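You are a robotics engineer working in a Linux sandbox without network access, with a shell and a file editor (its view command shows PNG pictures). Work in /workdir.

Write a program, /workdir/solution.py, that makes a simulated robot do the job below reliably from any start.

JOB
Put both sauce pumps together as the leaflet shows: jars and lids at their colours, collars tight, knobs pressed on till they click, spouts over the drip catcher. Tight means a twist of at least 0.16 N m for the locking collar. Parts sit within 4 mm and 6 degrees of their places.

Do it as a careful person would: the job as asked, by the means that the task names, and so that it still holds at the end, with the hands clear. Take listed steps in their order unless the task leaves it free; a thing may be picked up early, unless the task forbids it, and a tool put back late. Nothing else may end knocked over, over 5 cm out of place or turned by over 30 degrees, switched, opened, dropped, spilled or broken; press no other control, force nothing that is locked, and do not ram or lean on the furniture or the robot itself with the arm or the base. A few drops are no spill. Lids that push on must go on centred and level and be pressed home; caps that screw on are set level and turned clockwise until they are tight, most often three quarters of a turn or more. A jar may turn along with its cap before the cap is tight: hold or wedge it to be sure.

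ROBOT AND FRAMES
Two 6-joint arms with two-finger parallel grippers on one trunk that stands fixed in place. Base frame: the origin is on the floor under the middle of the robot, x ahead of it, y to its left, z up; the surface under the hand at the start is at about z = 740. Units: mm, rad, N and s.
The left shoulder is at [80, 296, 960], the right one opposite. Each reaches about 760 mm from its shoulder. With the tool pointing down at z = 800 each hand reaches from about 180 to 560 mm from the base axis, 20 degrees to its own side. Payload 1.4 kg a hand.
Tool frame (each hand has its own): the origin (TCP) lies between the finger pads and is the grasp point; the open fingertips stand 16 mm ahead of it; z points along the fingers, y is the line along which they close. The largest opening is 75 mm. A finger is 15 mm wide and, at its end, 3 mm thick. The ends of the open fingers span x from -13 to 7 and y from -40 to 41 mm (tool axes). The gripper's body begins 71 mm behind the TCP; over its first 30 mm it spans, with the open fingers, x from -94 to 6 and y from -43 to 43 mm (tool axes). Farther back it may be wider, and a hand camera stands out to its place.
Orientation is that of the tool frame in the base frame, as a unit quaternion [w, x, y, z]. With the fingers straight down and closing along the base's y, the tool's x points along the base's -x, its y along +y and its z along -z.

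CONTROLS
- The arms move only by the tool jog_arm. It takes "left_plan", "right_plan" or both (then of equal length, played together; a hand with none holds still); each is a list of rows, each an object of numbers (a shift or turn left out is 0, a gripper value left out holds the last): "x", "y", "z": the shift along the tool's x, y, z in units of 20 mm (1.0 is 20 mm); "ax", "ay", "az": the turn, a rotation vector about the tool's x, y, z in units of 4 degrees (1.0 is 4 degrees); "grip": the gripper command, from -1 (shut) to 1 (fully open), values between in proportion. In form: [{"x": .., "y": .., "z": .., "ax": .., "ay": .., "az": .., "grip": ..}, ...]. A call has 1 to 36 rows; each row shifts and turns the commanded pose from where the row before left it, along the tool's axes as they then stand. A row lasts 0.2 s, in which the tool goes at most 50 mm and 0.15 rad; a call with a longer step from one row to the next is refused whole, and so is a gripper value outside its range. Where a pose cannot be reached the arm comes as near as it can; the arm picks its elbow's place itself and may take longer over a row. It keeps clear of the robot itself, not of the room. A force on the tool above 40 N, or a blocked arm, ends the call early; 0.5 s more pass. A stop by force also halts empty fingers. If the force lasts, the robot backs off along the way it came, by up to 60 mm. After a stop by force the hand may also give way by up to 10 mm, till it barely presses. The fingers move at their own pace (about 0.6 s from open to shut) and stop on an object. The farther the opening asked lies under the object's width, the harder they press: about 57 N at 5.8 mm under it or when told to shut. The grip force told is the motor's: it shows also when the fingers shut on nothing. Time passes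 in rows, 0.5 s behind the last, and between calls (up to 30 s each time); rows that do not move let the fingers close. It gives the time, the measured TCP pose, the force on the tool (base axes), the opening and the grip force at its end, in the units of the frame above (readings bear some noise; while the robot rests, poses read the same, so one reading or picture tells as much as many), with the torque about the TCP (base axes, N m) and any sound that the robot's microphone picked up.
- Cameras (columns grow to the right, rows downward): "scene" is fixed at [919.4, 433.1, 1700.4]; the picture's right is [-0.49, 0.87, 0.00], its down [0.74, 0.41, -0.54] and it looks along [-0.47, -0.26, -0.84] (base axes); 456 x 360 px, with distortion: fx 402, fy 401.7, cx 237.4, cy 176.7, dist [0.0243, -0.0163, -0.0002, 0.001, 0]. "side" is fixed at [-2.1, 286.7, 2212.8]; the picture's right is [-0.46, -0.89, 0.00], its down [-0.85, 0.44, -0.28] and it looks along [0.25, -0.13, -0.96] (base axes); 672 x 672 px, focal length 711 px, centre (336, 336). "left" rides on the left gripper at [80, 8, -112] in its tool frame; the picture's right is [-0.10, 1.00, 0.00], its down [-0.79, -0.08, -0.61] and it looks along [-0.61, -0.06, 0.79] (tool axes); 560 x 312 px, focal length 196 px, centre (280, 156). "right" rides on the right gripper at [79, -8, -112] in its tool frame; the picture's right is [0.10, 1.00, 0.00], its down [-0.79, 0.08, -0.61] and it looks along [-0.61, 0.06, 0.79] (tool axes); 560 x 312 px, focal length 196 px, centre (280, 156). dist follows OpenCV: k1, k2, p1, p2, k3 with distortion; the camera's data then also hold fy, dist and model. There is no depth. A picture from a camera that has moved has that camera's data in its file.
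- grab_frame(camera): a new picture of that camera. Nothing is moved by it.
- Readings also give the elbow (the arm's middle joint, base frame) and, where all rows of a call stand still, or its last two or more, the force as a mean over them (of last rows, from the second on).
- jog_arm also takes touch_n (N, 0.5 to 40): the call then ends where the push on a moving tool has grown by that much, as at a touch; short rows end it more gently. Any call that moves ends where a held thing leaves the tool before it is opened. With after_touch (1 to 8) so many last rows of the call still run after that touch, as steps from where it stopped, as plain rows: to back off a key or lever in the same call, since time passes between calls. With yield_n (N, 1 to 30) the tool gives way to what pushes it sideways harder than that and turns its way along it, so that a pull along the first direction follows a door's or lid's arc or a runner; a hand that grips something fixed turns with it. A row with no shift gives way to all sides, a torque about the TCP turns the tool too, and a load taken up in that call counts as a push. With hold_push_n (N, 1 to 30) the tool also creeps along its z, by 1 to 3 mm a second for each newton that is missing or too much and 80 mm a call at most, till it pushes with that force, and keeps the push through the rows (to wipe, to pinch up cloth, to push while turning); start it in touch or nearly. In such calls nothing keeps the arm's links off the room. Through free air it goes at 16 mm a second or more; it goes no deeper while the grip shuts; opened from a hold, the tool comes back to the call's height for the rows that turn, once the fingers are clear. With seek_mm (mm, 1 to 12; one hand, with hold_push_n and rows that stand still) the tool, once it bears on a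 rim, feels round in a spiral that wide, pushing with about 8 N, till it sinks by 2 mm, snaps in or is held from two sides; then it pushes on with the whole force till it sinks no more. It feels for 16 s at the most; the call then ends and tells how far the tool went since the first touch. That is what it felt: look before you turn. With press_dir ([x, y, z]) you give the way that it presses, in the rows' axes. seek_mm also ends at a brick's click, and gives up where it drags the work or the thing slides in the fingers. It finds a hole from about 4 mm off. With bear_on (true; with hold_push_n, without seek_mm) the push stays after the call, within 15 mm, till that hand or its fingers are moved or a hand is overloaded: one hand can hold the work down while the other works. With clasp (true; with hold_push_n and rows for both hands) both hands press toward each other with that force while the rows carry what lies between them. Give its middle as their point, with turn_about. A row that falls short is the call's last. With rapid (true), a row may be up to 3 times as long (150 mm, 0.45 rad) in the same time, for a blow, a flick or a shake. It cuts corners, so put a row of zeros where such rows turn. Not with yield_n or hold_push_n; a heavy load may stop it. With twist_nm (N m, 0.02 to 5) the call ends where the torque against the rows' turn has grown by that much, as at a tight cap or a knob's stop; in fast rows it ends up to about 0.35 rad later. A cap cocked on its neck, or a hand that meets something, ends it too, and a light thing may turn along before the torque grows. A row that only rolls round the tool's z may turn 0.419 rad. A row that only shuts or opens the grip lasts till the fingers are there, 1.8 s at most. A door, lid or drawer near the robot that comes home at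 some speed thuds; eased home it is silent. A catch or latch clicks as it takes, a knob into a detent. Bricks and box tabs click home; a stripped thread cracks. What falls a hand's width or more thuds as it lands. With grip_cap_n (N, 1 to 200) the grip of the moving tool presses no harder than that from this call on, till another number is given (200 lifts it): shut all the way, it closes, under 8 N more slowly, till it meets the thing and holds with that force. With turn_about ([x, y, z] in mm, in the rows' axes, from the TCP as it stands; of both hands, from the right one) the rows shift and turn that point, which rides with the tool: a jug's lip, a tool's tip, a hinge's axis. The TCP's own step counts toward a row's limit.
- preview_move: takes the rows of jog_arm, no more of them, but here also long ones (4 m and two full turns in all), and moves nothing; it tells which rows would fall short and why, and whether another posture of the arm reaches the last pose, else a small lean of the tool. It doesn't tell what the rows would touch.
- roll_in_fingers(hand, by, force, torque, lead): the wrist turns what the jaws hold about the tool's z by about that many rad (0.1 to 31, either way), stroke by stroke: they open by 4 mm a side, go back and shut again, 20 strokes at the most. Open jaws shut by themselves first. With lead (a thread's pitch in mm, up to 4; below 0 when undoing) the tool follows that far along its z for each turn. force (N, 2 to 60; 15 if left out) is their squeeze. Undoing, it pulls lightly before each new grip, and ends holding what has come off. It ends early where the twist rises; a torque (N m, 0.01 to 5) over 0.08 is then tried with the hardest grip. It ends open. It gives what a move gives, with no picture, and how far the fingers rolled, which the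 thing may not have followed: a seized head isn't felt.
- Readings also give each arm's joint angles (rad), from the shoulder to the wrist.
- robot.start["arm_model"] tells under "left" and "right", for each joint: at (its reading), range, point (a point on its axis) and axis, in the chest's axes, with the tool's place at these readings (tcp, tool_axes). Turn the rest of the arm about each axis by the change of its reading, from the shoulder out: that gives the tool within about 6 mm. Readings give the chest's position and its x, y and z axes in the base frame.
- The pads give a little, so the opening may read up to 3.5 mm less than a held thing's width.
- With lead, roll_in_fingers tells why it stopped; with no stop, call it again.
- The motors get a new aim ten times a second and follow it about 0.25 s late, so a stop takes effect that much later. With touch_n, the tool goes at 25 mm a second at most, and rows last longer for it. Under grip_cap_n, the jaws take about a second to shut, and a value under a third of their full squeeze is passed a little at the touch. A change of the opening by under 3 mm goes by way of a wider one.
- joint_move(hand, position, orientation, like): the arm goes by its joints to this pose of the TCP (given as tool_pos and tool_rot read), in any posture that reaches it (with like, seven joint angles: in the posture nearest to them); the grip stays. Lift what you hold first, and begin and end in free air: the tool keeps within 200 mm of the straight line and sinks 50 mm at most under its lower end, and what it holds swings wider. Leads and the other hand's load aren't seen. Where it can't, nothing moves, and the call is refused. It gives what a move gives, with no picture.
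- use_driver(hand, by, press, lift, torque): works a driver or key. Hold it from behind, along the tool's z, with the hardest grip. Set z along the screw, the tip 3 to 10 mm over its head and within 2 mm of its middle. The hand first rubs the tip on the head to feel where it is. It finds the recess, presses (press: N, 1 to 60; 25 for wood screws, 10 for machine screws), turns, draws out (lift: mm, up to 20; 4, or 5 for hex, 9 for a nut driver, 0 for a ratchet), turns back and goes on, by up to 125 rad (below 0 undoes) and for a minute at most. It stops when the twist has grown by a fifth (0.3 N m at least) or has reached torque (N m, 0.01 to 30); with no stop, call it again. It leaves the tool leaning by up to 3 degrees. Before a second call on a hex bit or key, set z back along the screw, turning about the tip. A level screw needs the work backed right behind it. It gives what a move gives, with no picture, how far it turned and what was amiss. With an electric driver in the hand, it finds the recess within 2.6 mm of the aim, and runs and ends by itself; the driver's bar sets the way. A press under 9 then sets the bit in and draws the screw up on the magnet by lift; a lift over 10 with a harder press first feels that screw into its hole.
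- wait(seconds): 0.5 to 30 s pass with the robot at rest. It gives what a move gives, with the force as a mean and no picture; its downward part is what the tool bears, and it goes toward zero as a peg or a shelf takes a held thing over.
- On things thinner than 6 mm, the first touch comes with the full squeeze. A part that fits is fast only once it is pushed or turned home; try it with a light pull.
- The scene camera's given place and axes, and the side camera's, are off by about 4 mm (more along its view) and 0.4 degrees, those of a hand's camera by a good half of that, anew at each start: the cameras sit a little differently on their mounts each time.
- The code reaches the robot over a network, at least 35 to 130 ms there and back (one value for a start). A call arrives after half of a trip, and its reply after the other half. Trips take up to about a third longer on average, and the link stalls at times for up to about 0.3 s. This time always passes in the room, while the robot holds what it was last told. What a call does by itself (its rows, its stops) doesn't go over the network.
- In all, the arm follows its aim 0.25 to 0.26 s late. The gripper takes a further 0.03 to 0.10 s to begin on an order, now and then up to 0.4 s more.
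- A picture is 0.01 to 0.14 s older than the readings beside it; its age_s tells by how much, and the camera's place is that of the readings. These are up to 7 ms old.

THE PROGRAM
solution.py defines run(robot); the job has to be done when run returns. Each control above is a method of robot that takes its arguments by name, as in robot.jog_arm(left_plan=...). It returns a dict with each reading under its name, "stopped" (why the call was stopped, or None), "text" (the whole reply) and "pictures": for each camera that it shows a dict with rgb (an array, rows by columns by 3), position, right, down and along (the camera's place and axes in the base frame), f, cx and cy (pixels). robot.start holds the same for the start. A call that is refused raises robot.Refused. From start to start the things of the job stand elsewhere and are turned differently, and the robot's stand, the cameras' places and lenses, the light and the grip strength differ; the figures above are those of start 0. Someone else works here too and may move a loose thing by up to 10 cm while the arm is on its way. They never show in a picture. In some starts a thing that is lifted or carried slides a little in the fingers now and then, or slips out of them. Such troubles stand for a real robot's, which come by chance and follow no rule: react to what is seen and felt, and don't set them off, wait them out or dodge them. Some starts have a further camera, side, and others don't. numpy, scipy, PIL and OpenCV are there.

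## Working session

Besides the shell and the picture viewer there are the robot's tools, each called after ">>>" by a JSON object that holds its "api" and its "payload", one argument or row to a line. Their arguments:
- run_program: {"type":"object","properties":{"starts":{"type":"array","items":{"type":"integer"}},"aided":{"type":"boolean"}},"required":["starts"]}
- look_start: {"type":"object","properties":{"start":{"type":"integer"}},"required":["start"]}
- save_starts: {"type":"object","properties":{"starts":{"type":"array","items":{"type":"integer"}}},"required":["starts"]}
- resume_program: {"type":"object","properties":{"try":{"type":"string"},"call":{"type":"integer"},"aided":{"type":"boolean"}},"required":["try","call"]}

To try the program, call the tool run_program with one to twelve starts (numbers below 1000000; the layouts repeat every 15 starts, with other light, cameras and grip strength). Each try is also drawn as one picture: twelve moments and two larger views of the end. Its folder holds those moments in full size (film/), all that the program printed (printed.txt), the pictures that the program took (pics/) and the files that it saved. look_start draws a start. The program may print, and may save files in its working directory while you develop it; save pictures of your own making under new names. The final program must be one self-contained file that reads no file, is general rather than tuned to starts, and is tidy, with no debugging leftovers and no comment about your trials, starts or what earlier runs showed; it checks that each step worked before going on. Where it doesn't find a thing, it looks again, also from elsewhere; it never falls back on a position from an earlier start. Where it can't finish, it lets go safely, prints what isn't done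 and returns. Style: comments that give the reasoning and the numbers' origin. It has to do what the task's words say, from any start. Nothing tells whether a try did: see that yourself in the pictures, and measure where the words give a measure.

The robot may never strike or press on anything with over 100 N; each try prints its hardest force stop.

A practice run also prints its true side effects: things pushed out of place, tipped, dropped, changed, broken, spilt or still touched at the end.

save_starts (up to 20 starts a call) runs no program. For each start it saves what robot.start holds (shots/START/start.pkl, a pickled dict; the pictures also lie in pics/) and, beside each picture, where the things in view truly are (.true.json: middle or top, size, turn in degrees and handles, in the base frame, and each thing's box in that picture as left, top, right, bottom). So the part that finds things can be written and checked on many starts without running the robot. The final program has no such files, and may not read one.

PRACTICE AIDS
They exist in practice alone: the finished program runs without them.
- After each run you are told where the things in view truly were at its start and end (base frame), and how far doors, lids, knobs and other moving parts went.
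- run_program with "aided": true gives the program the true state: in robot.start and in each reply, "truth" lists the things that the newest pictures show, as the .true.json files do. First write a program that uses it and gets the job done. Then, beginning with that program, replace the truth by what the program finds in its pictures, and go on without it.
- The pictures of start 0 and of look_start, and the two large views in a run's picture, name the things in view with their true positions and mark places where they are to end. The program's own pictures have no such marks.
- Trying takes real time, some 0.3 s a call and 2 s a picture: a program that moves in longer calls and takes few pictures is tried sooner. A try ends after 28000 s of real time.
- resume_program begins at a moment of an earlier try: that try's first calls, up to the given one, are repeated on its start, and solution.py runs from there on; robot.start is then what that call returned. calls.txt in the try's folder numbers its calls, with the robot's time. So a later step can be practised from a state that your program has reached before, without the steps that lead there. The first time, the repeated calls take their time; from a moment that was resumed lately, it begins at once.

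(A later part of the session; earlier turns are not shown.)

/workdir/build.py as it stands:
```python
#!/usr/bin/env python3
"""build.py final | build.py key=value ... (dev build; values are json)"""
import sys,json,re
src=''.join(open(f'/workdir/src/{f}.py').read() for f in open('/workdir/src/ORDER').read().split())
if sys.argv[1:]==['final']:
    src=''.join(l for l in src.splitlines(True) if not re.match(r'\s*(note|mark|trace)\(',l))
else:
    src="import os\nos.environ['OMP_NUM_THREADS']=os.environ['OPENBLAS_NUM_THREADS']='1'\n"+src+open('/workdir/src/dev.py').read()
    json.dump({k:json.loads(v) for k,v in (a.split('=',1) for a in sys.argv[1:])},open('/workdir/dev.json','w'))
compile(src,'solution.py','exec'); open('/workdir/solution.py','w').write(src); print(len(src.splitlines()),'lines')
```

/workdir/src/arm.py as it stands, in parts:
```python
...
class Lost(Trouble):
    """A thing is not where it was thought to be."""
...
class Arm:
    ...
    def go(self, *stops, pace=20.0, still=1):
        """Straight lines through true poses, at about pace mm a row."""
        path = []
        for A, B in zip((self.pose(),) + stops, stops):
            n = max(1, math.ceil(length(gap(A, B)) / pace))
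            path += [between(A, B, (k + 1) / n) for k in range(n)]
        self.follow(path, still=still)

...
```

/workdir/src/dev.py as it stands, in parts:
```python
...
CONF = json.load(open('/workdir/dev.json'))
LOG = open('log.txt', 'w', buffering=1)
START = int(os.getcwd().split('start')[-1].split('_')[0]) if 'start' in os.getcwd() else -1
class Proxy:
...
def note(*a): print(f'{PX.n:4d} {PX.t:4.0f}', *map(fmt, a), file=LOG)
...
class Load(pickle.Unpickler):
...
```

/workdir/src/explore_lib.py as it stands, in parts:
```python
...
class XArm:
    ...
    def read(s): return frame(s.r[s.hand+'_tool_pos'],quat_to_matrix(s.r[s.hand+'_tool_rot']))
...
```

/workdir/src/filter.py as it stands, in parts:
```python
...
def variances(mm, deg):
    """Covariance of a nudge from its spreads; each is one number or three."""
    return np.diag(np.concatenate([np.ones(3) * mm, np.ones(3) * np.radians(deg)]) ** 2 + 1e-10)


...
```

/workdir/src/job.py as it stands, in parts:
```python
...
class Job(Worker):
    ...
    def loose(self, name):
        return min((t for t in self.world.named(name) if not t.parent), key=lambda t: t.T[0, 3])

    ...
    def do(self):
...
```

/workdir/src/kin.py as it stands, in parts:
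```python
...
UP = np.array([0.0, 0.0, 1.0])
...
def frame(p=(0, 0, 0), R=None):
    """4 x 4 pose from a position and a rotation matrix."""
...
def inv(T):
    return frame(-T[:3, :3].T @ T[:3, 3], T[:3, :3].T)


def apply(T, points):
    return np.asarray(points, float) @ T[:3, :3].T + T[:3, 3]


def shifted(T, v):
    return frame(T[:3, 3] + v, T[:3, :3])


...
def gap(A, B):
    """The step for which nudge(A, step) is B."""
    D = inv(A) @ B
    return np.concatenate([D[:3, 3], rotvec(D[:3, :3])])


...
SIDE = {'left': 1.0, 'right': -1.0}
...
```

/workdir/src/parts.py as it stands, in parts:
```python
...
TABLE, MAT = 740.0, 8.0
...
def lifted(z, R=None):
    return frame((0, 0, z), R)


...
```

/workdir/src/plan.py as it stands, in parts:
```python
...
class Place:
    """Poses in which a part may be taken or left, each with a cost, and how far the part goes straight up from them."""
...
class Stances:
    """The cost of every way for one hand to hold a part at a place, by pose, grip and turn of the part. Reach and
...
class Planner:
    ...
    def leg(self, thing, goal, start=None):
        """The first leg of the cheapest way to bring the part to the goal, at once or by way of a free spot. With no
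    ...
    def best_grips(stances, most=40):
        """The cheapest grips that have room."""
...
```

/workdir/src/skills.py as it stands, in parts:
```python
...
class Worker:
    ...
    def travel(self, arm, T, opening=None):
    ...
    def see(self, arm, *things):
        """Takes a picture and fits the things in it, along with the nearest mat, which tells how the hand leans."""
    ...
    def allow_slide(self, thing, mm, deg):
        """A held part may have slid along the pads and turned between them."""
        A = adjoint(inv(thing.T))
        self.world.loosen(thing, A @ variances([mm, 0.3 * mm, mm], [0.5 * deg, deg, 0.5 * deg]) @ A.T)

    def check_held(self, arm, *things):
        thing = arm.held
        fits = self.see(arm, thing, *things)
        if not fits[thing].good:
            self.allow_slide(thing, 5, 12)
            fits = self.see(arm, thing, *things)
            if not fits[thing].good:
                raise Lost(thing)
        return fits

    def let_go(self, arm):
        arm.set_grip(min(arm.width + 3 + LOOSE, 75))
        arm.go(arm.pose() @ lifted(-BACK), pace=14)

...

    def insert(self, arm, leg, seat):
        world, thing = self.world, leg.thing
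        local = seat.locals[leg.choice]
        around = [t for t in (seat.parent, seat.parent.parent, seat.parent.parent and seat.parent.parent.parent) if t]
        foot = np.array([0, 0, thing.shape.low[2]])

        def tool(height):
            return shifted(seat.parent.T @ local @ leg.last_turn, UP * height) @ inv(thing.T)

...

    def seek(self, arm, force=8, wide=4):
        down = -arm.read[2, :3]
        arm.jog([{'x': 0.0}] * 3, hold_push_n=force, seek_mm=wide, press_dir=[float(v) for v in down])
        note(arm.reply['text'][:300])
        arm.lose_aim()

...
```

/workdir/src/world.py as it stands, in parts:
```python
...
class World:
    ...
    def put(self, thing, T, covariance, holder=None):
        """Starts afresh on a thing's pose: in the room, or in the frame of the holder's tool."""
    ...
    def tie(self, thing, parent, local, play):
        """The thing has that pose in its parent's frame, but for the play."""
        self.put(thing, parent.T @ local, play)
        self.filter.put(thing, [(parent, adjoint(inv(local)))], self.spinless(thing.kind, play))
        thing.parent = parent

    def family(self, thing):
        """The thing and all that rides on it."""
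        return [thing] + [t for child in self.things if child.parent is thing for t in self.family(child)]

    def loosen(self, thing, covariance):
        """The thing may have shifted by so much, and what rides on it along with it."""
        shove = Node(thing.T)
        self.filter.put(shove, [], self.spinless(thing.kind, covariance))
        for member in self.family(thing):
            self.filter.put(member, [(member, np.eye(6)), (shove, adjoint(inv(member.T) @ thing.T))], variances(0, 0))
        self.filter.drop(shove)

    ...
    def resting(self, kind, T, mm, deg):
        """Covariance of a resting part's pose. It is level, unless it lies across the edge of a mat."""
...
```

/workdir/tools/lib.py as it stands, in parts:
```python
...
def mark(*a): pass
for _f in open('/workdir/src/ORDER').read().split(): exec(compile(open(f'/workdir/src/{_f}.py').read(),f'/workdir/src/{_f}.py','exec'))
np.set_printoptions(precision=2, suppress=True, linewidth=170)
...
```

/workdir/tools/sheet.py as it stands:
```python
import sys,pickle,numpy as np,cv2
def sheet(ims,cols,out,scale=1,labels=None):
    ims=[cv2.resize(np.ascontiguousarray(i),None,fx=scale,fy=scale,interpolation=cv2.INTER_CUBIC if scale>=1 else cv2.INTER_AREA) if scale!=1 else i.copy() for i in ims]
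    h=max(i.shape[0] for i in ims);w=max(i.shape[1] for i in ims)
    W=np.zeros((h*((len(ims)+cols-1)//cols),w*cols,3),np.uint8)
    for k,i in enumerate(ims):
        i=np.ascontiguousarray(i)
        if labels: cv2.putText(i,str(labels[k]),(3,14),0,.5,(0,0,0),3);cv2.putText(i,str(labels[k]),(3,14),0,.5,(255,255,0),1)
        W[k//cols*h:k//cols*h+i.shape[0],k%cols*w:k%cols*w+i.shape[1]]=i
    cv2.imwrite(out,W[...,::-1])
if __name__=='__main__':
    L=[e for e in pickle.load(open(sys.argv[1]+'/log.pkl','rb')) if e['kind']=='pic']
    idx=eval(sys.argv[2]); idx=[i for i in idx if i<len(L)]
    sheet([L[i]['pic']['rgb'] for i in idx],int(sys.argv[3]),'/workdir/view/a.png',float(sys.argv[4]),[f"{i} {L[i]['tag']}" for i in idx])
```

View /workdir/view/a.png

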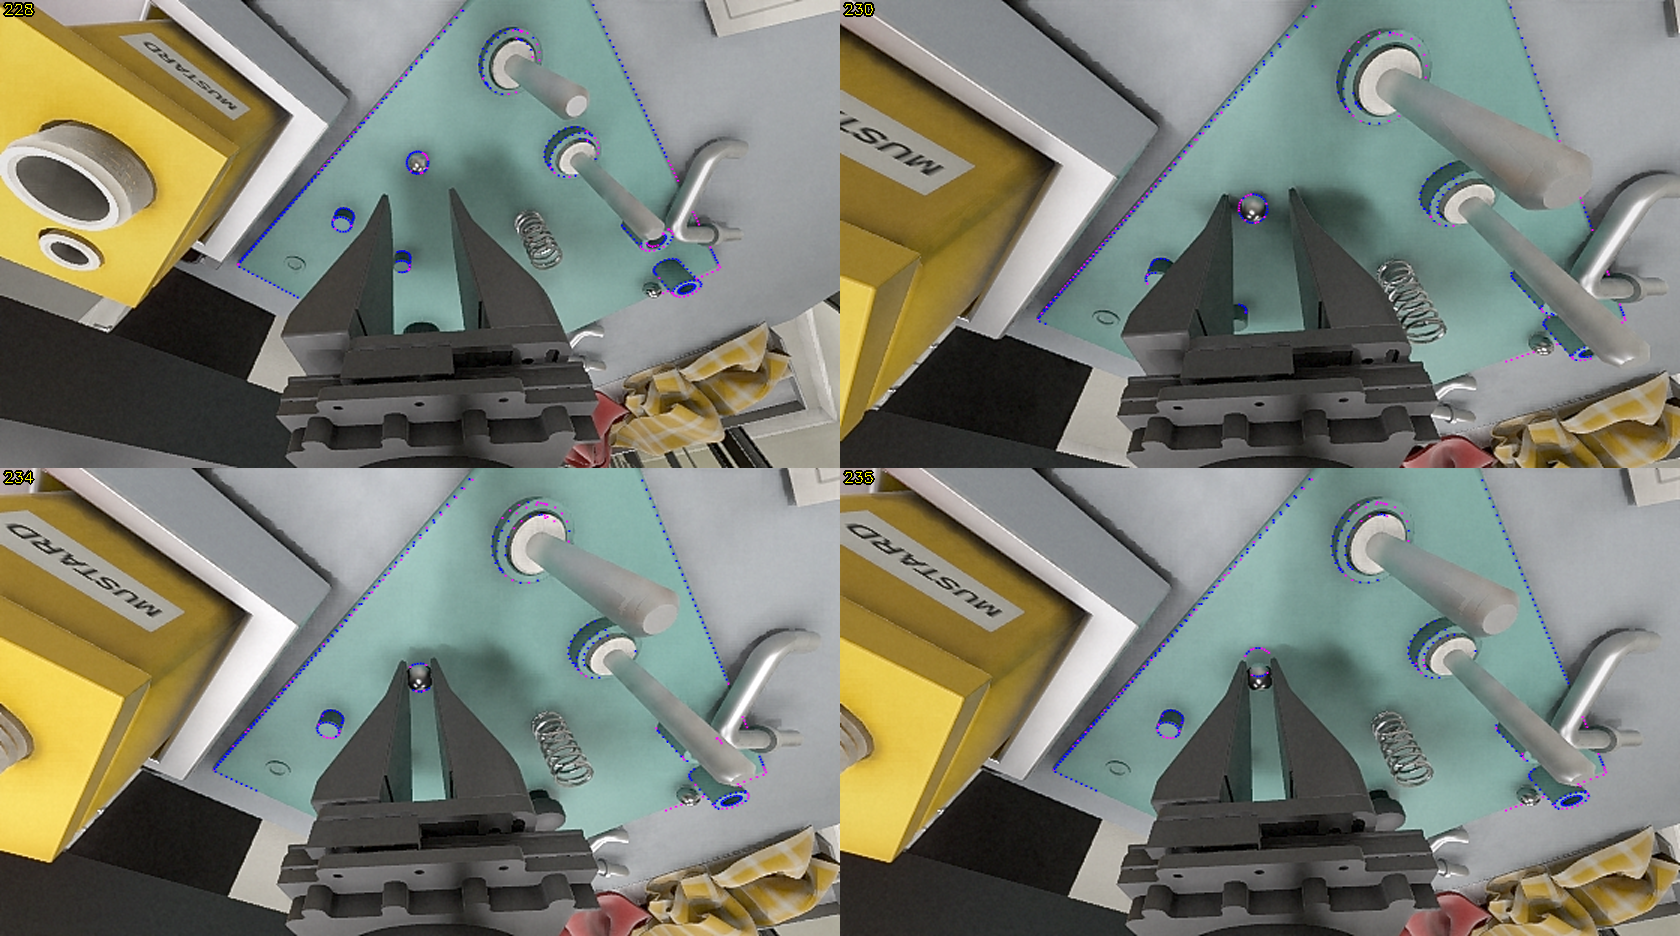

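```bash
cd /workdir; python3 - <<'E'
import re
s=open('src/skills.py').read()
old=s[s.index("    def check_held"):s.index("    def let_go")]
new='''    def check_held(self, arm, *things):
        thing = arm.held
        fits = self.see(arm, thing, *things)
        if not fits[thing].good and thing.name != 'ball':
            self.allow_slide(thing, 5, 12)
            fits = self.see(arm, thing, *things)
            if not fits[thing].good:
                raise Lost(thing)
        return fits

'''
s=s.replace(old,new)
open('src/skills.py','w').write(s)
E
./build.py stop=13 resume='["008_start6",225]'
```

```text
2145 lines
```

>>> {"api": "resume_program", "payload": {
  "try": "008_start6",
  "call": 225
}}

```text
start 6: the program ran to its end; ended at 434 s after 69 calls; force stops 0; side effects: none; picture: runs/011_start6/film.png
truly, at the start (base frame, mm): pump stand middle [402.0, 169.0, 766.0], turned -90.0 degrees; drip catcher middle [261.0, 534.0, 757.0], turned -95.0 degrees; red sauce jar middle [358.0, 491.0, 790.0], turned -95.0 degrees; pump body middle [486.0, 604.0, 800.0], turned -23.0 degrees; red jar lid middle [291.0, 371.0, 764.0], turned -95.0 degrees; valve ball middle [491.0, -247.0, 755.0], turned -66.0 degrees; pump spring middle [451.0, -105.0, 770.0], turned 59.0 degrees; pump plunger middle [500.0, -5.0, 792.0], turned -90.0 degrees; pump spout middle [561.0, -181.0, 752.0], turned -167.0 degrees; yellow sauce jar middle [365.0, 583.0, 790.0], turned -95.0 degrees; pump body middle [497.0, 485.0, 800.0], turned 167.0 degrees; yellow jar lid middle [434.0, 360.0, 764.0], turned -95.0 degrees; valve ball middle [426.0, -11.0, 755.0], turned -84.0 degrees; pump spring middle [212.0, -165.0, 762.0], turned -80.0 degrees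; pump plunger middle [500.0, -75.0, 792.0], turned -90.0 degrees; pump spout middle [406.0, -314.0, 748.0], turned -55.0 degrees
truly, at the end (base frame, mm): pump stand middle [327.0, 135.0, 766.0], turned -89.0 degrees; drip catcher middle [267.0, 133.0, 756.0], turned -89.0 degrees; red sauce jar middle [357.0, 186.0, 790.0], turned 91.0 degrees; pump body middle [357.0, 185.0, 804.0], turned -89.0 degrees; red jar lid middle [358.0, 185.0, 837.0], turned -89.0 degrees; valve ball middle [380.0, 84.0, 767.0], turned 99.0 degrees; pump spring middle [378.0, 185.0, 800.0], turned 91.0 degrees; pump plunger middle [500.0, -5.0, 792.0], turned -90.0 degrees; pump spout middle [561.0, -181.0, 752.0], turned -167.0 degrees; yellow sauce jar middle [359.0, 85.0, 790.0], turned 92.0 degrees; pump body middle [360.0, 84.0, 804.0], turned -88.0 degrees; yellow jar lid middle [359.0, 84.0, 837.0], turned -88.0 degrees; pump spring middle [212.0, -165.0, 762.0], turned -80.0 degrees; pump plunger middle [500.0, -75.0, 792.0], turned -90.0 degrees; pump spout middle [406.0, -314.0, 748.0], turned -55.0 degrees; locking collar middle [290.0, -155.0, 757.0], turned -90.0 degrees
Trouble('no way was found to move the spring')
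```

```bash
cd /workdir; cat runs/011_start6/log.txt | grep -v "^  [A-Za-z ^~]*[A-Za-z^~]\|Trace"; ls runs/011_start6/looks | tr '\n' ' '
```

```text
 225  333 LEG ball left True 0.40 13.80
 228  345    fit small mat:0.59/386/s1.6 ball:0.52/32/s1.0
 229  347 at [-2.3 -1.4 -0.2]
 230  347    fit small mat:0.53/251/s1.5 ball:0.33/32/s0.5!
 230  347 seen [-0.3 -3.  -1. ]
 231  348 settled [-0.5 -1.  -0.5]
 232  349 width 12.20 13.80
 234  351    fit small mat:0.57/306/s1.7 ball:0.58/14/s0.5!
 234  351 in hand [-0.8  0.   0.7][-0.2 -0.2 -0.1]
 236  354    fit lid mat:0.00/0! stand:0.51/288/s1.5 body:0.69/102/s1.4 red jar:0.53/54/s0.6 ball:0.59/15/s0.7!
 237  355 over [-0.  -1.8  2.1]
 238  355    fit lid mat:0.00/0! stand:0.57/321/s1.3 body:0.70/100/s0.7 red jar:0.54/54/s0.8 ball:0.51/15/s0.6!
 238  355 seen [ 2.  -2.2  2.2]
 239  357 settled [-0.6 -0.2  0.3]
 240  358 entered [-1.1  0.8  1.3] [ 1.  -0.7  2.9]
 241  359 down [-1.3  0.6 -1.9] [ 1.5 -2.2  5.8]
 242  359    fit lid mat:0.00/0! stand:0.56/298/s1.6 body:0.71/92/s0.5 red jar:0.55/54/s0.5 ball:0.56/15/s0.5!
 242  359 seen [ 0.6  0.1 -2.1]
 245  362    fit lid mat:0.00/0! stand:0.56/344/s1.5 body:0.81/135/s0.5 red jar:0.33/52/s0.4! ball:0.00/0!
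 245  362 sits 0.00 [  0.   0. -97.][0. 0. 0.]
 245  362 MARK 8 cpu 8
 245  362 LEG ball right True 1.80 13.80
 248  372    fit small mat:0.64/165/s2.9 ball:0.80/32/s0.1
 249  374 at [ 0.2 -2.6  3.3]
 250  374    fit small mat:0.58/140/s2.0 ball:0.48/32/s0.3
 250  374 seen [-3.2 -0.8  2.7]
 254  379 settled [-1.1 -2.3  2.3]
 255  380 width 12.20 13.80
 257  381    fit small mat:0.57/161/s2.3 ball:0.42/14/s0.1!
 257  381 in hand [-0.4 -0.  -2.3][-0.2  0.2  0.3]
 259  388    fit small mat:0.69/100/s1.3 stand:0.64/244/s2.1 body:0.45/121/s2.6 yellow jar:0.59/16/s0.4! ball:0.76/15/s0.3!
 260  390 over [ 1.9 -1.  -2.1]
 261  390    fit small mat:0.69/97/s2.4 stand:0.63/235/s3.0 body:0.45/108/s1.3 yellow jar:0.59/16/s0.4! ball:0.66/14/s0.2!
 261  390 seen [ 3.7 -1.2 -1.3]
 262  391 settled [-1.2 -0.8 -2.5]
 263  392 entered [-0.8 -1.  -5.1] [1.  1.3 1.9]
 264  393 down [-1.3 -1.3 -7.4] [ 0.1  0.2 -2.1]
 265  393    fit small mat:0.68/105/s0.8 stand:0.62/260/s1.2 body:0.44/95/s0.8 yellow jar:0.52/19/s0.2! ball:0.42/17/s0.9!
 265  393 seen [-0.9 -1.1 -7.3]
 268  401    fit small mat:0.70/106/s1.3 stand:0.64/412/s3.3 body:0.30/133/s0.4! yellow jar:0.39/18/s0.3! ball:0.00/0!
 268  401 sits 0.00 [ -0.   0. -97.][0. 0. 0.]
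 268  401 MARK 9 cpu 13
 268  401 LEG spring left True 0.90 20.20
 271  410    fit small mat:0.58/223/s2.5 spring:0.57/93/s0.5
 272  412 at [-1.  -2.   0.7]
 273  412    fit small mat:0.54/192/s2.0 spring:0.56/95/s0.3
 273  412 seen [ 0.2 -2.5 -0.1]
 277  417 settled [ 0.6 -1.3  1.9]
 278  418 width 19.40 20.20
 280  419    fit small mat:0.57/202/s1.6 spring:0.62/61/s0.3
 280  419 in hand [-2.1  0.  -1.1][ 0.1 -0.2  0.1]
 282  422    fit lid mat:0.75/181/s1.3 stand:0.66/113/s1.2 body:0.68/118/s2.3 red jar:0.51/49/s0.9 spring:0.74/61/s1.0
 283  423 over [ 0.9  0.8 -0.8]
 284  423    fit lid mat:0.74/187/s0.8 stand:0.60/126/s1.3 body:0.68/110/s1.2 red jar:0.66/49/s0.5 spring:0.77/60/s0.2
 284  423 seen [ 1.   0.9 -0.8]
 288  428 settled [-1.1  0.3 -0.1]
 289  430 entered [ 0.3 -0.3 -0.4] [ 1.3 -1.   1.5]
 290  432 down [ 0.2 -0.5 -2.5] [ 0.2 -0.5  1.1]
 291  432    fit lid mat:0.70/212/s0.9 stand:0.62/172/s2.3 body:0.64/102/s0.8 red jar:0.63/59/s1.1 spring:0.72/26/s0.2
 291  432 seen [ 1.  -0.3 -2.5]
 294  434    fit lid mat:0.76/244/s0.9 stand:0.72/160/s0.5 body:0.75/134/s1.8 red jar:0.60/66/s0.6 spring:0.00/0!
 294  434 sits 0.00 [ -0.   0. -62.][0. 0. 0.]
 294  434 MARK 10 cpu 15
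<run_path>.Trouble: no way was found to move the spring

 294  434 END cpu 20 MB 114
228.pkl 230.pkl 234.pkl 236.pkl 238.pkl 242.pkl 245.pkl 248.pkl 250.pkl 257.pkl 259.pkl 261.pkl 265.pkl 268.pkl 271.pkl 273.pkl 280.pkl 282.pkl 284.pkl 291.pkl 294.pkl 
```

```bash
cd /workdir; python3 tools/looks.py 011 "[238,245,261,268,284,294]" 2 1.5
```

```text
(no output)
```

View /workdir/view/a.png

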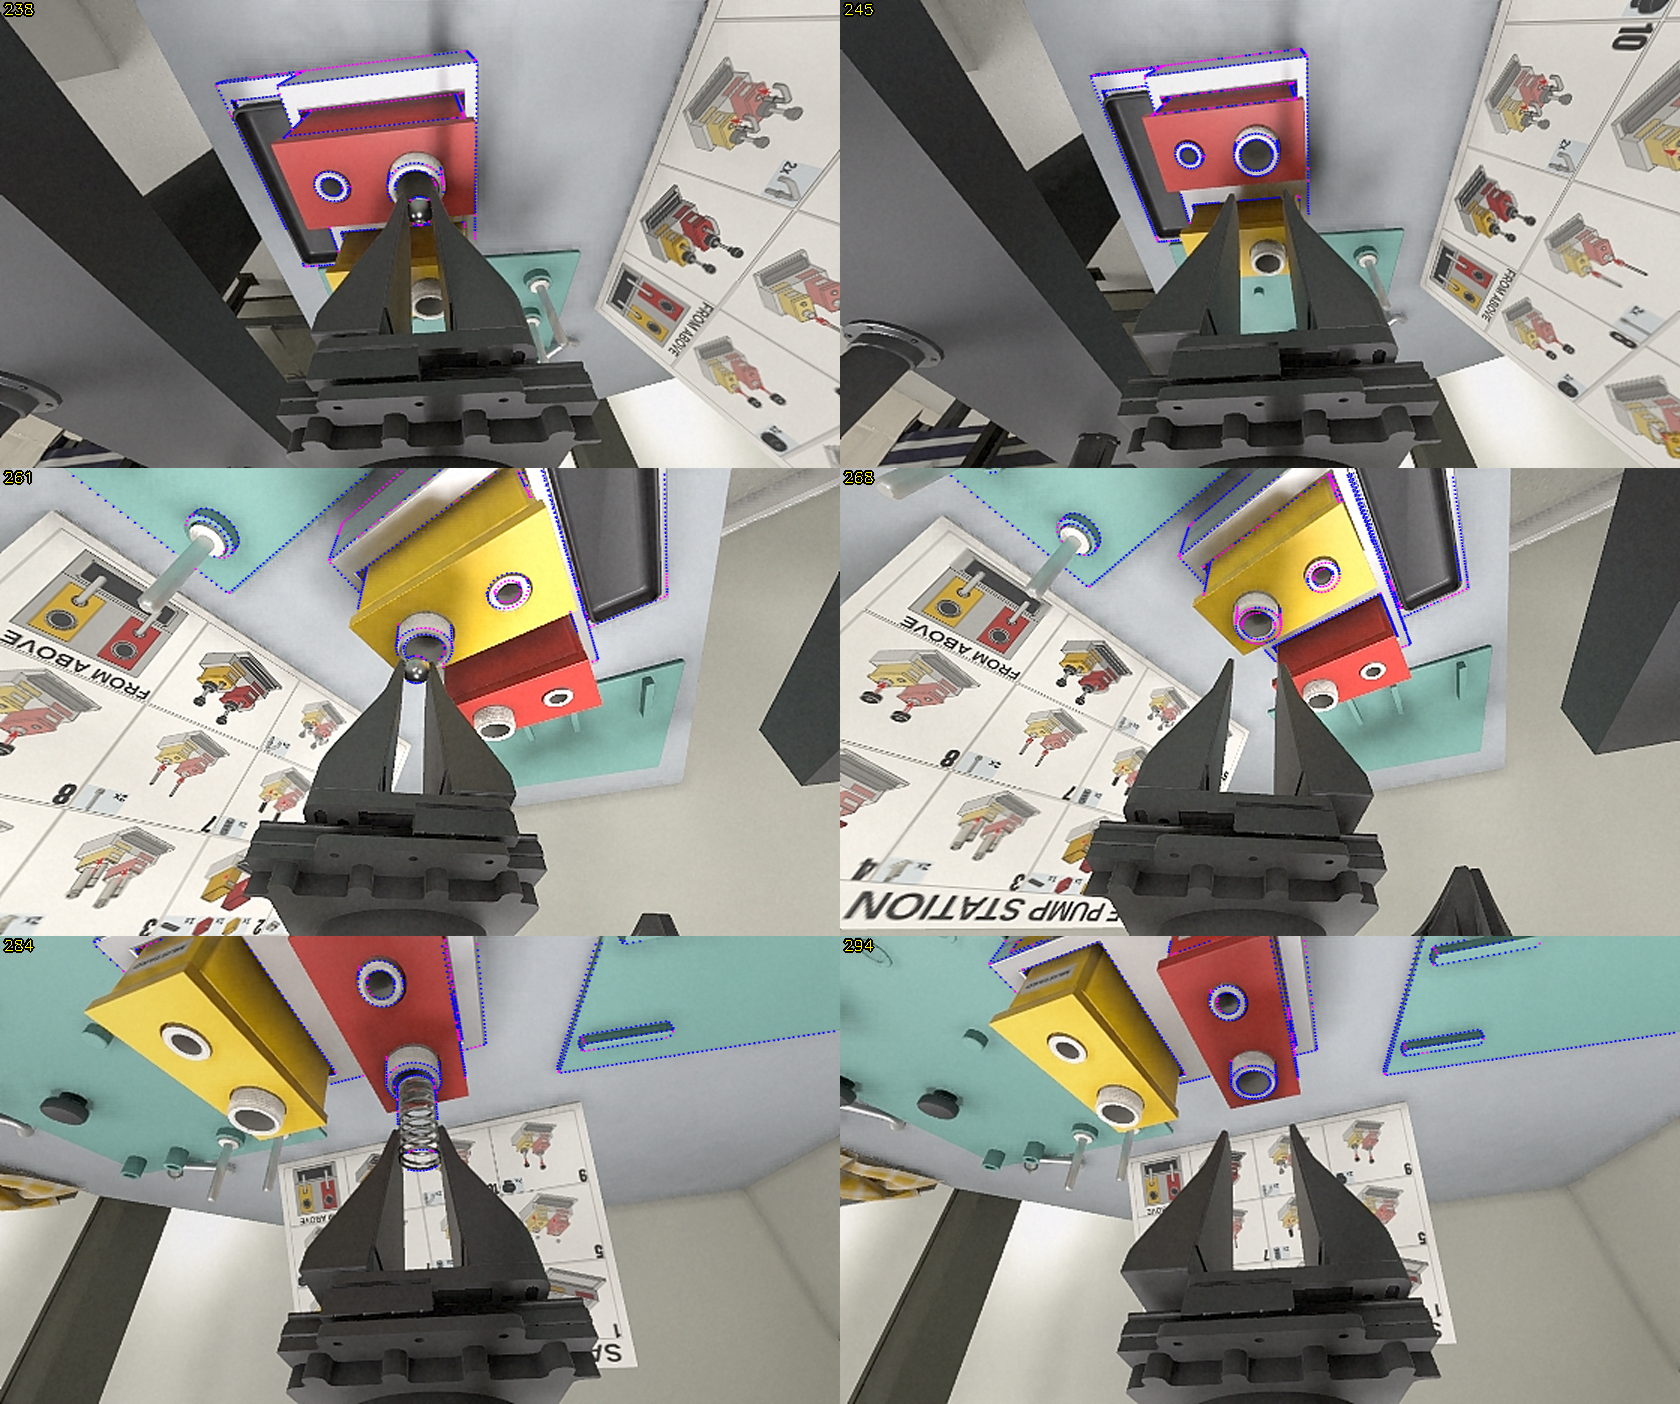

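```bash
cd /workdir; cat > tools/state.py <<'E'
"""from state import *; job=load('011',294)  -- offline access to a checkpoint"""
import os,sys,glob,subprocess
os.environ['OMP_NUM_THREADS']='1'
_src=''.join(open(f'/workdir/src/{f}.py').read() for f in open('/workdir/src/ORDER').read().split())+open('/workdir/src/dev.py').read().replace("open('log.txt', 'w', buffering=1)","sys.stdout")
exec(compile(_src,'sol','exec'),globals())
open('/tmp/sol.py','w').write(_src)
class _R: start={}; Refused=Exception
PX=Proxy(_R)
def load(run,n): return Load(open(glob.glob(f'/workdir/runs/{run}*/state_{n}.pkl')[0],'rb')).load()
E
cat > /tmp/t.py <<'E'
import sys; sys.path.insert(0,'/workdir/tools')
from state import *
job=load('011',294); w=job.world; P=job.planner
for t in w.things: print(t.name,t.T[:3,3],t.T[:3,2],t.parent and t.parent.name)
sp=job.loose('spring')
for hand in SIDE:
    S=Stances(P,hand,sp,Place([sp.T],20.),True)
    print(hand,np.isfinite(S.cost).sum(),S.cost.min())
    g=P.best_grips(S); print(g, [ (S.best[0,k].round(1), S.tool(0,k)[:3,2].round(2)) for k in g])
E
python3 /tmp/t.py; cat runs/008_start6/../../tools/kin0.py | head -30
```

```text
small mat [ 381.4 -123.5  739.8] [-0. -0.  1.] None
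lid mat [367.7 469.3 739.6] [ 0. -0.  1.] None
red jar [346.1 185.5 748.4] [0. 0. 1.] stand
red lid [348.4 182.9 832.2] [ 0. -0.  1.] body
yellow lid [347.1  84.9 835. ] [ 0. -0.  1.] body
yellow jar [348.   85.2 748.4] [0. 0. 1.] stand
leaflet [630.9 132.6 879.5] [-0.9 -0.   0.4] None
stand [316.2 134.8 739.5] [0. 0. 1.] None
catcher [255.6 132.8 746.7] [-0.  0.  1.] stand
body [346.5 184.7 751.6] [ 0. -0.  1.] red jar
body [347.   85.5 753. ] [ 0. -0.  1.] yellow jar
plunger [488.4  -8.2 747.8] [0. 0. 1.] None
plunger [487.7 -78.4 747.6] [0. 0. 1.] None
ball [366.8 184.8 768.2] [ 0. -0.  1.] body
spring [367.3 184.8 797.2] [ 0. -0.  1.] body
ball [367.   85.7 770. ] [ 0. -0.  1.] body
knob [ 389.4 -176.   748.2] [ 0. -0.  1.] None
knob [ 343.4 -249.9  748.2] [ 0. -0.  1.] None
spring [ 505.7 -180.3  758.1] [-0.2  1.   0. ] None
spout [ 547.  -233.7  752. ] [-0.6  0.8  0.1] None
collar [ 276.3 -156.7  749. ] [-0. -0.  1.] None
spout [ 384.8 -366.4  749.4] [-0.6  0.8 -0.1] None
collar [ 287.7 -348.4  741. ] [ 0. -0.  1.] None
left 1 1.4067218
[] []
right 51 1.6891077e-09
[] []
import pickle, numpy as np
from scipy.spatial.transform import Rotation as Ro
np.set_printoptions(precision=3, suppress=True)
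for s in [0,1,5]:
    d=pickle.load(open(f'/workdir/shots/{s}/start.pkl','rb'))
    for h in ['left','right']:
        m=d['arm_model'][h]
        P=np.array(m['point']);A=np.array(m['axis']);at=np.array(m['at'])
        def fk(q):
            T=np.eye(4);out=[]
            for i in range(7):
                out.append((T[:3,:3]@P[i]+T[:3,3],T[:3,:3]@A[i]))
                if i==2: continue
                R=Ro.from_rotvec(A[i]/np.linalg.norm(A[i])*(q[i]-at[i])).as_matrix()
                M=np.eye(4);M[:3,:3]=R;M[:3,3]=P[i]-R@P[i];T=T@M
            return out,T[:3,:3]@np.array(m['tcp'])+T[:3,3],T[:3,:3]@np.array(m['tool_axes']).T
        o,p,R=fk([0,0,0,np.pi/2,np.pi/2,np.pi/2,0])
        print(s,h)
        if s==0:
          for a in o: print('  ',a[0],a[1])
        print('  tcp',p,R.ravel())
```

View /workdir/runs/011_start6/film.png

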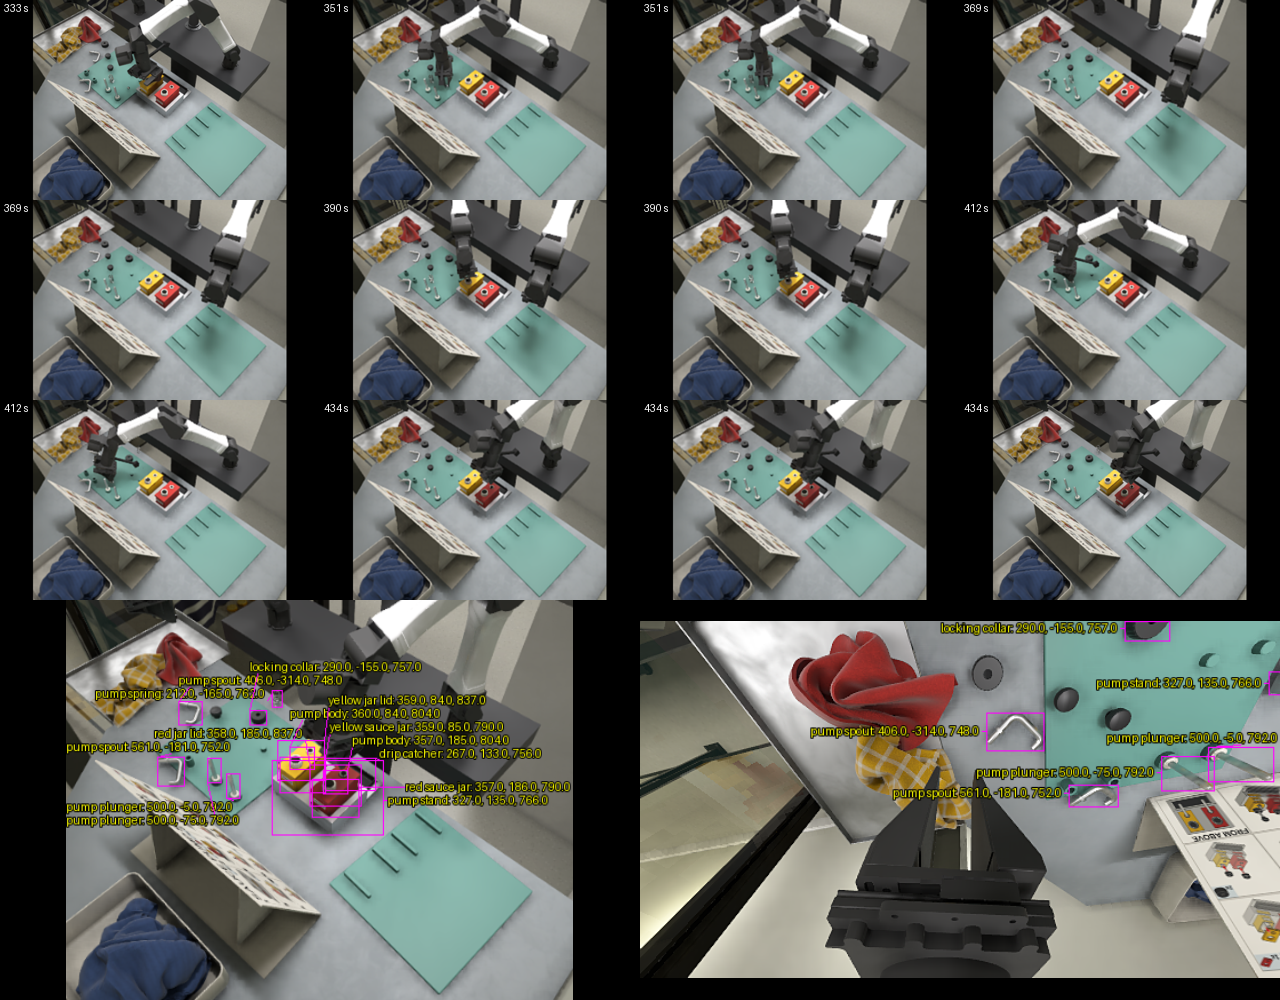

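```bash
cd /workdir; python3 - <<'E'
s=open('src/skills.py').read()
old=s[s.index("    def insert"):s.index("    def seek")]
new='''    def around(self, seat):
        """The seat's pump, whose parts may all have been shifted within their play, and the stand."""
        world, top = self.world, seat.parent
        while top.parent and top.parent.parent:
            top = top.parent
        stand = top.parent or top
        shown = [t for t in world.family(top) if t.name not in ('ball', 'spring')] if top.parent else []
        world.loosen(stand, variances([0.7, 0.7, 0.05], [0.02, 0.02, 0.3]))
        for thing in shown:
            world.loosen(thing, variances([0.7, 0.7, 0.2], 0.3))
        return [stand] + shown

    def insert(self, arm, leg, seat):
        world, thing = self.world, leg.thing
        local = seat.locals[leg.choice]
        foot = np.array([0, 0, thing.shape.low[2]])

        def tool(height):
            return shifted(seat.parent.T @ local @ leg.last_turn, UP * height) @ inv(thing.T)

        def miss(height=0):
            return arm.miss(tool(height), apply(thing.T @ inv(leg.last_turn), foot))

        def look():
            self.allow_slide(thing, 0.5, 1.0)
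            self.check_held(arm, *self.around(seat))

        self.travel(arm, tool(seat.entry + 15))
        look()
        first = max(seat.entry - 10, -3)
        for _ in range(10):
            arm.go(tool(seat.entry + 5), pace=6)
            look()
            note('over', miss(seat.entry))
            arm.go(tool(first), pace=3)
            note('entered', miss(first), arm.force)
            if miss(first)[2] < 6:
                break
            look()
            note('blocked', miss(first))
            arm.go(tool(seat.entry + 15), pace=8, still=0)
        if miss()[2] > 1:
            arm.go(tool(-3), pace=8, still=2)
        note('down', miss(), arm.force)
        look()
        note('seen', miss())
        world.tie(thing, seat.parent, lifted(-seat.drop) @ local, variances([seat.play, seat.play, 3.0], 1.5))
        self.let_go(arm)
        fit = self.see(arm, *self.around(seat)).get(thing)
        note('sits', fit and fit.score, gap(seat.parent.T @ local, thing.T))

'''
s=s.replace(old,new)
open('src/skills.py','w').write(s)
E
cat > exp/fix6.py <<'E'
w=job.world
sp=job.loose('spring'); T=frame((212-13,-165-2,TABLE+22.5)); w.put(sp,T,w.resting(sp.kind,T,4,2))
job.do()
E
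./build.py stop=13 resume='["011_start6",294]' script='"/workdir/exp/fix6.py"'
```

```text
2160 lines
```

>>> {"api": "resume_program", "payload": {
  "try": "011_start6",
  "call": 294,
  "aided": true
}}

```text
start 6: the program ran to its end; ended at 521 s after 68 calls; force stops 0; side effects: pu plunger0 is still touched; picture: runs/012_start6/film.png
truly, at the start (base frame, mm): pump stand middle [402.0, 169.0, 766.0], turned -90.0 degrees; drip catcher middle [261.0, 534.0, 757.0], turned -95.0 degrees; red sauce jar middle [358.0, 491.0, 790.0], turned -95.0 degrees; pump body middle [486.0, 604.0, 800.0], turned -23.0 degrees; red jar lid middle [291.0, 371.0, 764.0], turned -95.0 degrees; valve ball middle [491.0, -247.0, 755.0], turned -66.0 degrees; pump spring middle [451.0, -105.0, 770.0], turned 59.0 degrees; pump plunger middle [500.0, -5.0, 792.0], turned -90.0 degrees; pump spout middle [561.0, -181.0, 752.0], turned -167.0 degrees; yellow sauce jar middle [365.0, 583.0, 790.0], turned -95.0 degrees; pump body middle [497.0, 485.0, 800.0], turned 167.0 degrees; yellow jar lid middle [434.0, 360.0, 764.0], turned -95.0 degrees; valve ball middle [426.0, -11.0, 755.0], turned -84.0 degrees; pump spring middle [212.0, -165.0, 762.0], turned -80.0 degrees; pump plunger middle [500.0, -75.0, 792.0], turned -90.0 degrees; pump spout middle [406.0, -314.0, 748.0], turned -55.0 degrees
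truly, at the end (base frame, mm): pump stand middle [327.0, 135.0, 766.0], turned -89.0 degrees; drip catcher middle [267.0, 133.0, 756.0], turned -89.0 degrees; red sauce jar middle [357.0, 186.0, 790.0], turned 91.0 degrees; pump body middle [358.0, 185.0, 804.0], turned -89.0 degrees; red jar lid middle [358.0, 185.0, 837.0], turned -89.0 degrees; valve ball middle [379.0, 84.0, 767.0], turned 99.0 degrees; pump spring middle [379.0, 185.0, 800.0], turned 91.0 degrees; pump plunger middle [379.0, 84.0, 867.0], turned 132.0 degrees; pump spout middle [561.0, -182.0, 752.0], turned -167.0 degrees; yellow sauce jar middle [359.0, 85.0, 790.0], turned 92.0 degrees; pump body middle [359.0, 84.0, 804.0], turned -89.0 degrees; yellow jar lid middle [359.0, 84.0, 837.0], turned -88.0 degrees; pump spring middle [380.0, 85.0, 800.0], turned -26.0 degrees; pump plunger middle [378.0, 185.0, 867.0], turned -69.0 degrees; pump spout middle [406.0, -314.0, 748.0], turned -55.0 degrees; locking collar middle [290.0, -155.0, 757.0], turned -90.0 degrees
Lost('the plunger was lost from sight')
```

```bash
cd /workdir; cat > tools/lg.sh <<'E'
#!/bin/bash
grep -v "^  [A-Za-z ^~]*[A-Za-z^~]\|Trace\|^$" /workdir/runs/$1*/log.txt | sed 's/small mat/smat/; s/lid mat/lmat/; s/  */ /g'
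E
chmod +x tools/lg.sh; tools/lg.sh 012; ls runs/012_start6/looks | tr '\n' ' '
```

```text
 294 434 LEG spring left True 0.20 20.20
 295 442 << jog_arm {"left joints allow a turn about the tool's z of": [0.698, -0.349]}
 296 442 fit smat:0.82/179/s0.7 spring:0.55/82/s0.7
 297 444 << jog_arm {"left joints allow a turn about the tool's z of": [1.047, -0.349]}
 297 444 at [-1.9 -1.4 1.6]
 298 444 fit smat:0.13/118/s0.2! spring:0.03/86/s0.1!
 298 444 seen [-3.4 -1.5 1.7]
 299 445 << jog_arm {"left joints allow a turn about the tool's z of": [1.396, -0.349]}
 300 446 << jog_arm {"left joints allow a turn about the tool's z of": [1.222, -0.349]}
 301 447 << jog_arm {"left joints allow a turn about the tool's z of": [1.222, -0.349]}
 302 449 << jog_arm {"left joints allow a turn about the tool's z of": [1.222, -0.349]}
 302 449 settled [ 1.7 0.5 -0.7]
 303 450 << jog_arm {"left joints allow a turn about the tool's z of": [1.396, -0.349]}
 303 450 width 19.40 20.20
 304 451 << jog_arm {"left joints allow a turn about the tool's z of": [1.047, -0.349]}
 305 451 fit smat:0.66/142/s0.9 spring:0.32/43/s1.3
 305 451 in hand [2.1 0.1 1.4][ 0.2 -0.7 0.4]
 307 454 fit smat:0.71/121/s1.3 stand:0.65/265/s1.8 body:0.74/105/s2.1 yellow jar:0.45/10/s0.2! yellow lid:0.70/223/s0.9 spring:0.70/45/s0.7
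 309 456 fit smat:0.69/129/s0.6 stand:0.67/279/s0.6 body:0.70/98/s0.4 yellow jar:0.46/9/s0.1! yellow lid:0.70/226/s0.5 spring:0.72/45/s0.3
 309 456 over [-2.6 0.7 2.7]
 310 458 entered [0.6 0.1 8.4] [1.4 0.3 6.9]
 311 458 fit smat:0.69/144/s1.5 stand:0.67/283/s0.6 body:0.72/86/s1.2 yellow jar:0.50/9/s0.1! yellow lid:0.69/219/s0.9 spring:0.65/27/s0.4
 311 458 blocked [-0.8 -1.7 8.4]
 314 461 fit smat:0.67/141/s3.4 stand:0.64/288/s0.8 body:0.74/87/s1.1 yellow jar:0.42/10/s0.2! yellow lid:0.69/226/s1.6 spring:0.64/47/s1.5
 314 461 over [-2.8 -5.4 3.9]
 315 463 entered [-0.8 -2.5 8.2] [ 2.7 -1.7 7.4]
 316 463 fit smat:0.68/132/s0.8 stand:0.65/287/s0.8 body:0.72/83/s0.6 yellow jar:0.44/10/s0.1! yellow lid:0.68/223/s0.7 spring:0.64/26/s0.4
 316 463 blocked [-2.9 -4.7 8.4]
 319 465 fit smat:0.67/121/s0.6 stand:0.56/265/s2.6 body:0.70/105/s1.9 yellow jar:0.37/9/s0.4! yellow lid:0.68/226/s0.8 spring:0.67/48/s1.8
 319 465 over [-1.5 -4.4 6.2]
 320 467 entered [ 0.5 0.1 -0.2] [-0.1 0.2 1.6]
 321 469 down [ 0.7 0. -1.9] [0.4 0.7 1.1]
 322 469 fit smat:0.68/114/s0.8 stand:0.51/263/s0.4 body:0.69/67/s0.3 yellow jar:0.61/11/s0.8! yellow lid:0.69/219/s0.9 spring:0.71/20/s0.5!
 323 469 fit smat:0.68/115/s0.3 stand:0.53/258/s0.4 body:0.69/67/s0.3 yellow jar:0.56/10/s0.6! yellow lid:0.69/217/s0.3 spring:0.59/25/s2.4
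 323 469 seen [-1.6 -7.9 -6.2]
 326 472 fit smat:0.68/115/s1.3 stand:0.55/292/s1.9 body:0.80/136/s1.5 yellow jar:0.51/9/s0.5! yellow lid:0.65/252/s1.5
 326 472 sits None [ -0. 0. -62.][ 0. -0. 0.]
 326 472 MARK 11 cpu 7
 326 472 LEG plunger left True 1.00 9.80
 328 476 fit smat:0.59/268/s1.3 plunger:0.65/113/s0.4
 329 478 at [ 0.3 -3.6 3.2]
 330 478 fit smat:0.53/248/s1.2 plunger:0.62/114/s0.6
 330 478 seen [ 0.8 -4.1 3.3]
 331 480 settled [ 0.3 -1. -0. ]
 332 481 width 8.70 9.80
 334 482 fit smat:0.54/242/s1.1 plunger:0.58/101/s0.6
 334 482 in hand [-0.5 0. 0.7][-0.1 0.5 0.1]
 336 485 fit lmat:0.75/161/s1.4 stand:0.66/58/s1.4 body:0.69/66/s1.7 red jar:0.79/35/s0.9 red lid:0.83/114/s2.8 plunger:0.63/101/s0.4
 338 486 fit lmat:0.73/164/s0.7 stand:0.82/74/s1.5 body:0.67/62/s0.5 red jar:0.82/36/s0.8 red lid:0.84/108/s1.4 plunger:0.66/100/s0.2
 338 486 over [-1. 1.6 6.5]
 339 489 entered [ 0.6 0.5 -0.9] [-0.3 0. 1.5]
 340 490 down [ 2.3 -0.8 1.8] [-2.1 -0.4 5.3]
 341 490 fit lmat:0.71/163/s0.9 stand:0.78/97/s0.5 body:0.68/119/s1.2 red jar:0.75/11/s0.1! red lid:0.83/126/s1.8 plunger:0.68/33/s0.2
 341 490 seen [2.5 0.1 1.8]
 344 493 fit lmat:0.74/178/s1.0 stand:0.72/87/s0.4 body:0.71/123/s0.5 red jar:0.72/39/s0.3 red lid:0.72/176/s0.7 plunger:0.72/67/s0.6
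 344 493 sits 0.72 [-0.2 0.1 0.9][-0.4 0.4 -0. ]
 344 493 MARK 12 cpu 8
 344 493 LEG plunger left True 0.40 9.80
 345 498 << jog_arm {"left joints allow a turn about the tool's z of": [0.175, -0.524]}
 346 498 fit smat:0.63/371/s2.3 plunger:0.61/68/s0.5
 347 500 << jog_arm {"left joints allow a turn about the tool's z of": [0.175, -0.698]}
 347 500 at [-0.6 -2.4 1.7]
 348 500 fit smat:0.63/366/s1.5 plunger:0.58/78/s0.9
 348 500 seen [ 0.1 -4.9 1.2]
 349 502 << jog_arm {"left joints allow a turn about the tool's z of": [0.175, -0.698]}
 350 503 << jog_arm {"left joints allow a turn about the tool's z of": [0.175, -0.698]}
 350 503 settled [0.1 0.2 1.2]
 351 504 << jog_arm {"left joints allow a turn about the tool's z of": [0.175, -0.698]}
 351 504 width 8.70 9.80
 352 505 << jog_arm {"left joints allow a turn about the tool's z of": [0.175, -0.524]}
 353 505 fit smat:0.63/390/s2.2 plunger:0.66/52/s0.6
 353 505 in hand [-0.2 0. -2. ][-0.2 0.7 -0.2]
 356 515 fit smat:0.74/378/s1.8 stand:0.85/326/s1.6 body:0.65/118/s2.1 yellow jar:0.00/0! yellow lid:0.77/234/s2.3 plunger:0.47/47/s0.4
 358 516 fit smat:0.75/368/s0.5 stand:0.84/325/s0.4 body:0.69/108/s1.1 yellow jar:0.00/0! yellow lid:0.79/225/s1.3 plunger:0.55/47/s0.8
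 358 516 over [-1. 0.8 5.1]
 359 518 entered [ 1.4 1.8 -0.6] [ 0.3 -0.9 1.3]
 360 520 down [ 1.4 1. -0.3] [-0.7 0.8 2.9]
 361 520 fit smat:0.76/361/s2.6 stand:0.80/323/s0.4 body:0.69/99/s0.5 yellow jar:0.00/0! yellow lid:0.80/218/s1.1 plunger:0.63/19/s0.5!
 362 520 fit smat:0.76/362/s0.7 stand:0.80/324/s0.3 body:0.69/101/s0.2 yellow jar:0.00/0! yellow lid:0.80/226/s0.5 plunger:0.67/19/s0.3!
<run_path>.Lost: the plunger was lost from sight
 362 520 END cpu 10 MB 104
296.pkl 298.pkl 305.pkl 307.pkl 309.pkl 311.pkl 314.pkl 316.pkl 319.pkl 322.pkl 323.pkl 326.pkl 328.pkl 330.pkl 334.pkl 336.pkl 338.pkl 341.pkl 344.pkl 346.pkl 348.pkl 353.pkl 356.pkl 358.pkl 361.pkl 362.pkl 
```

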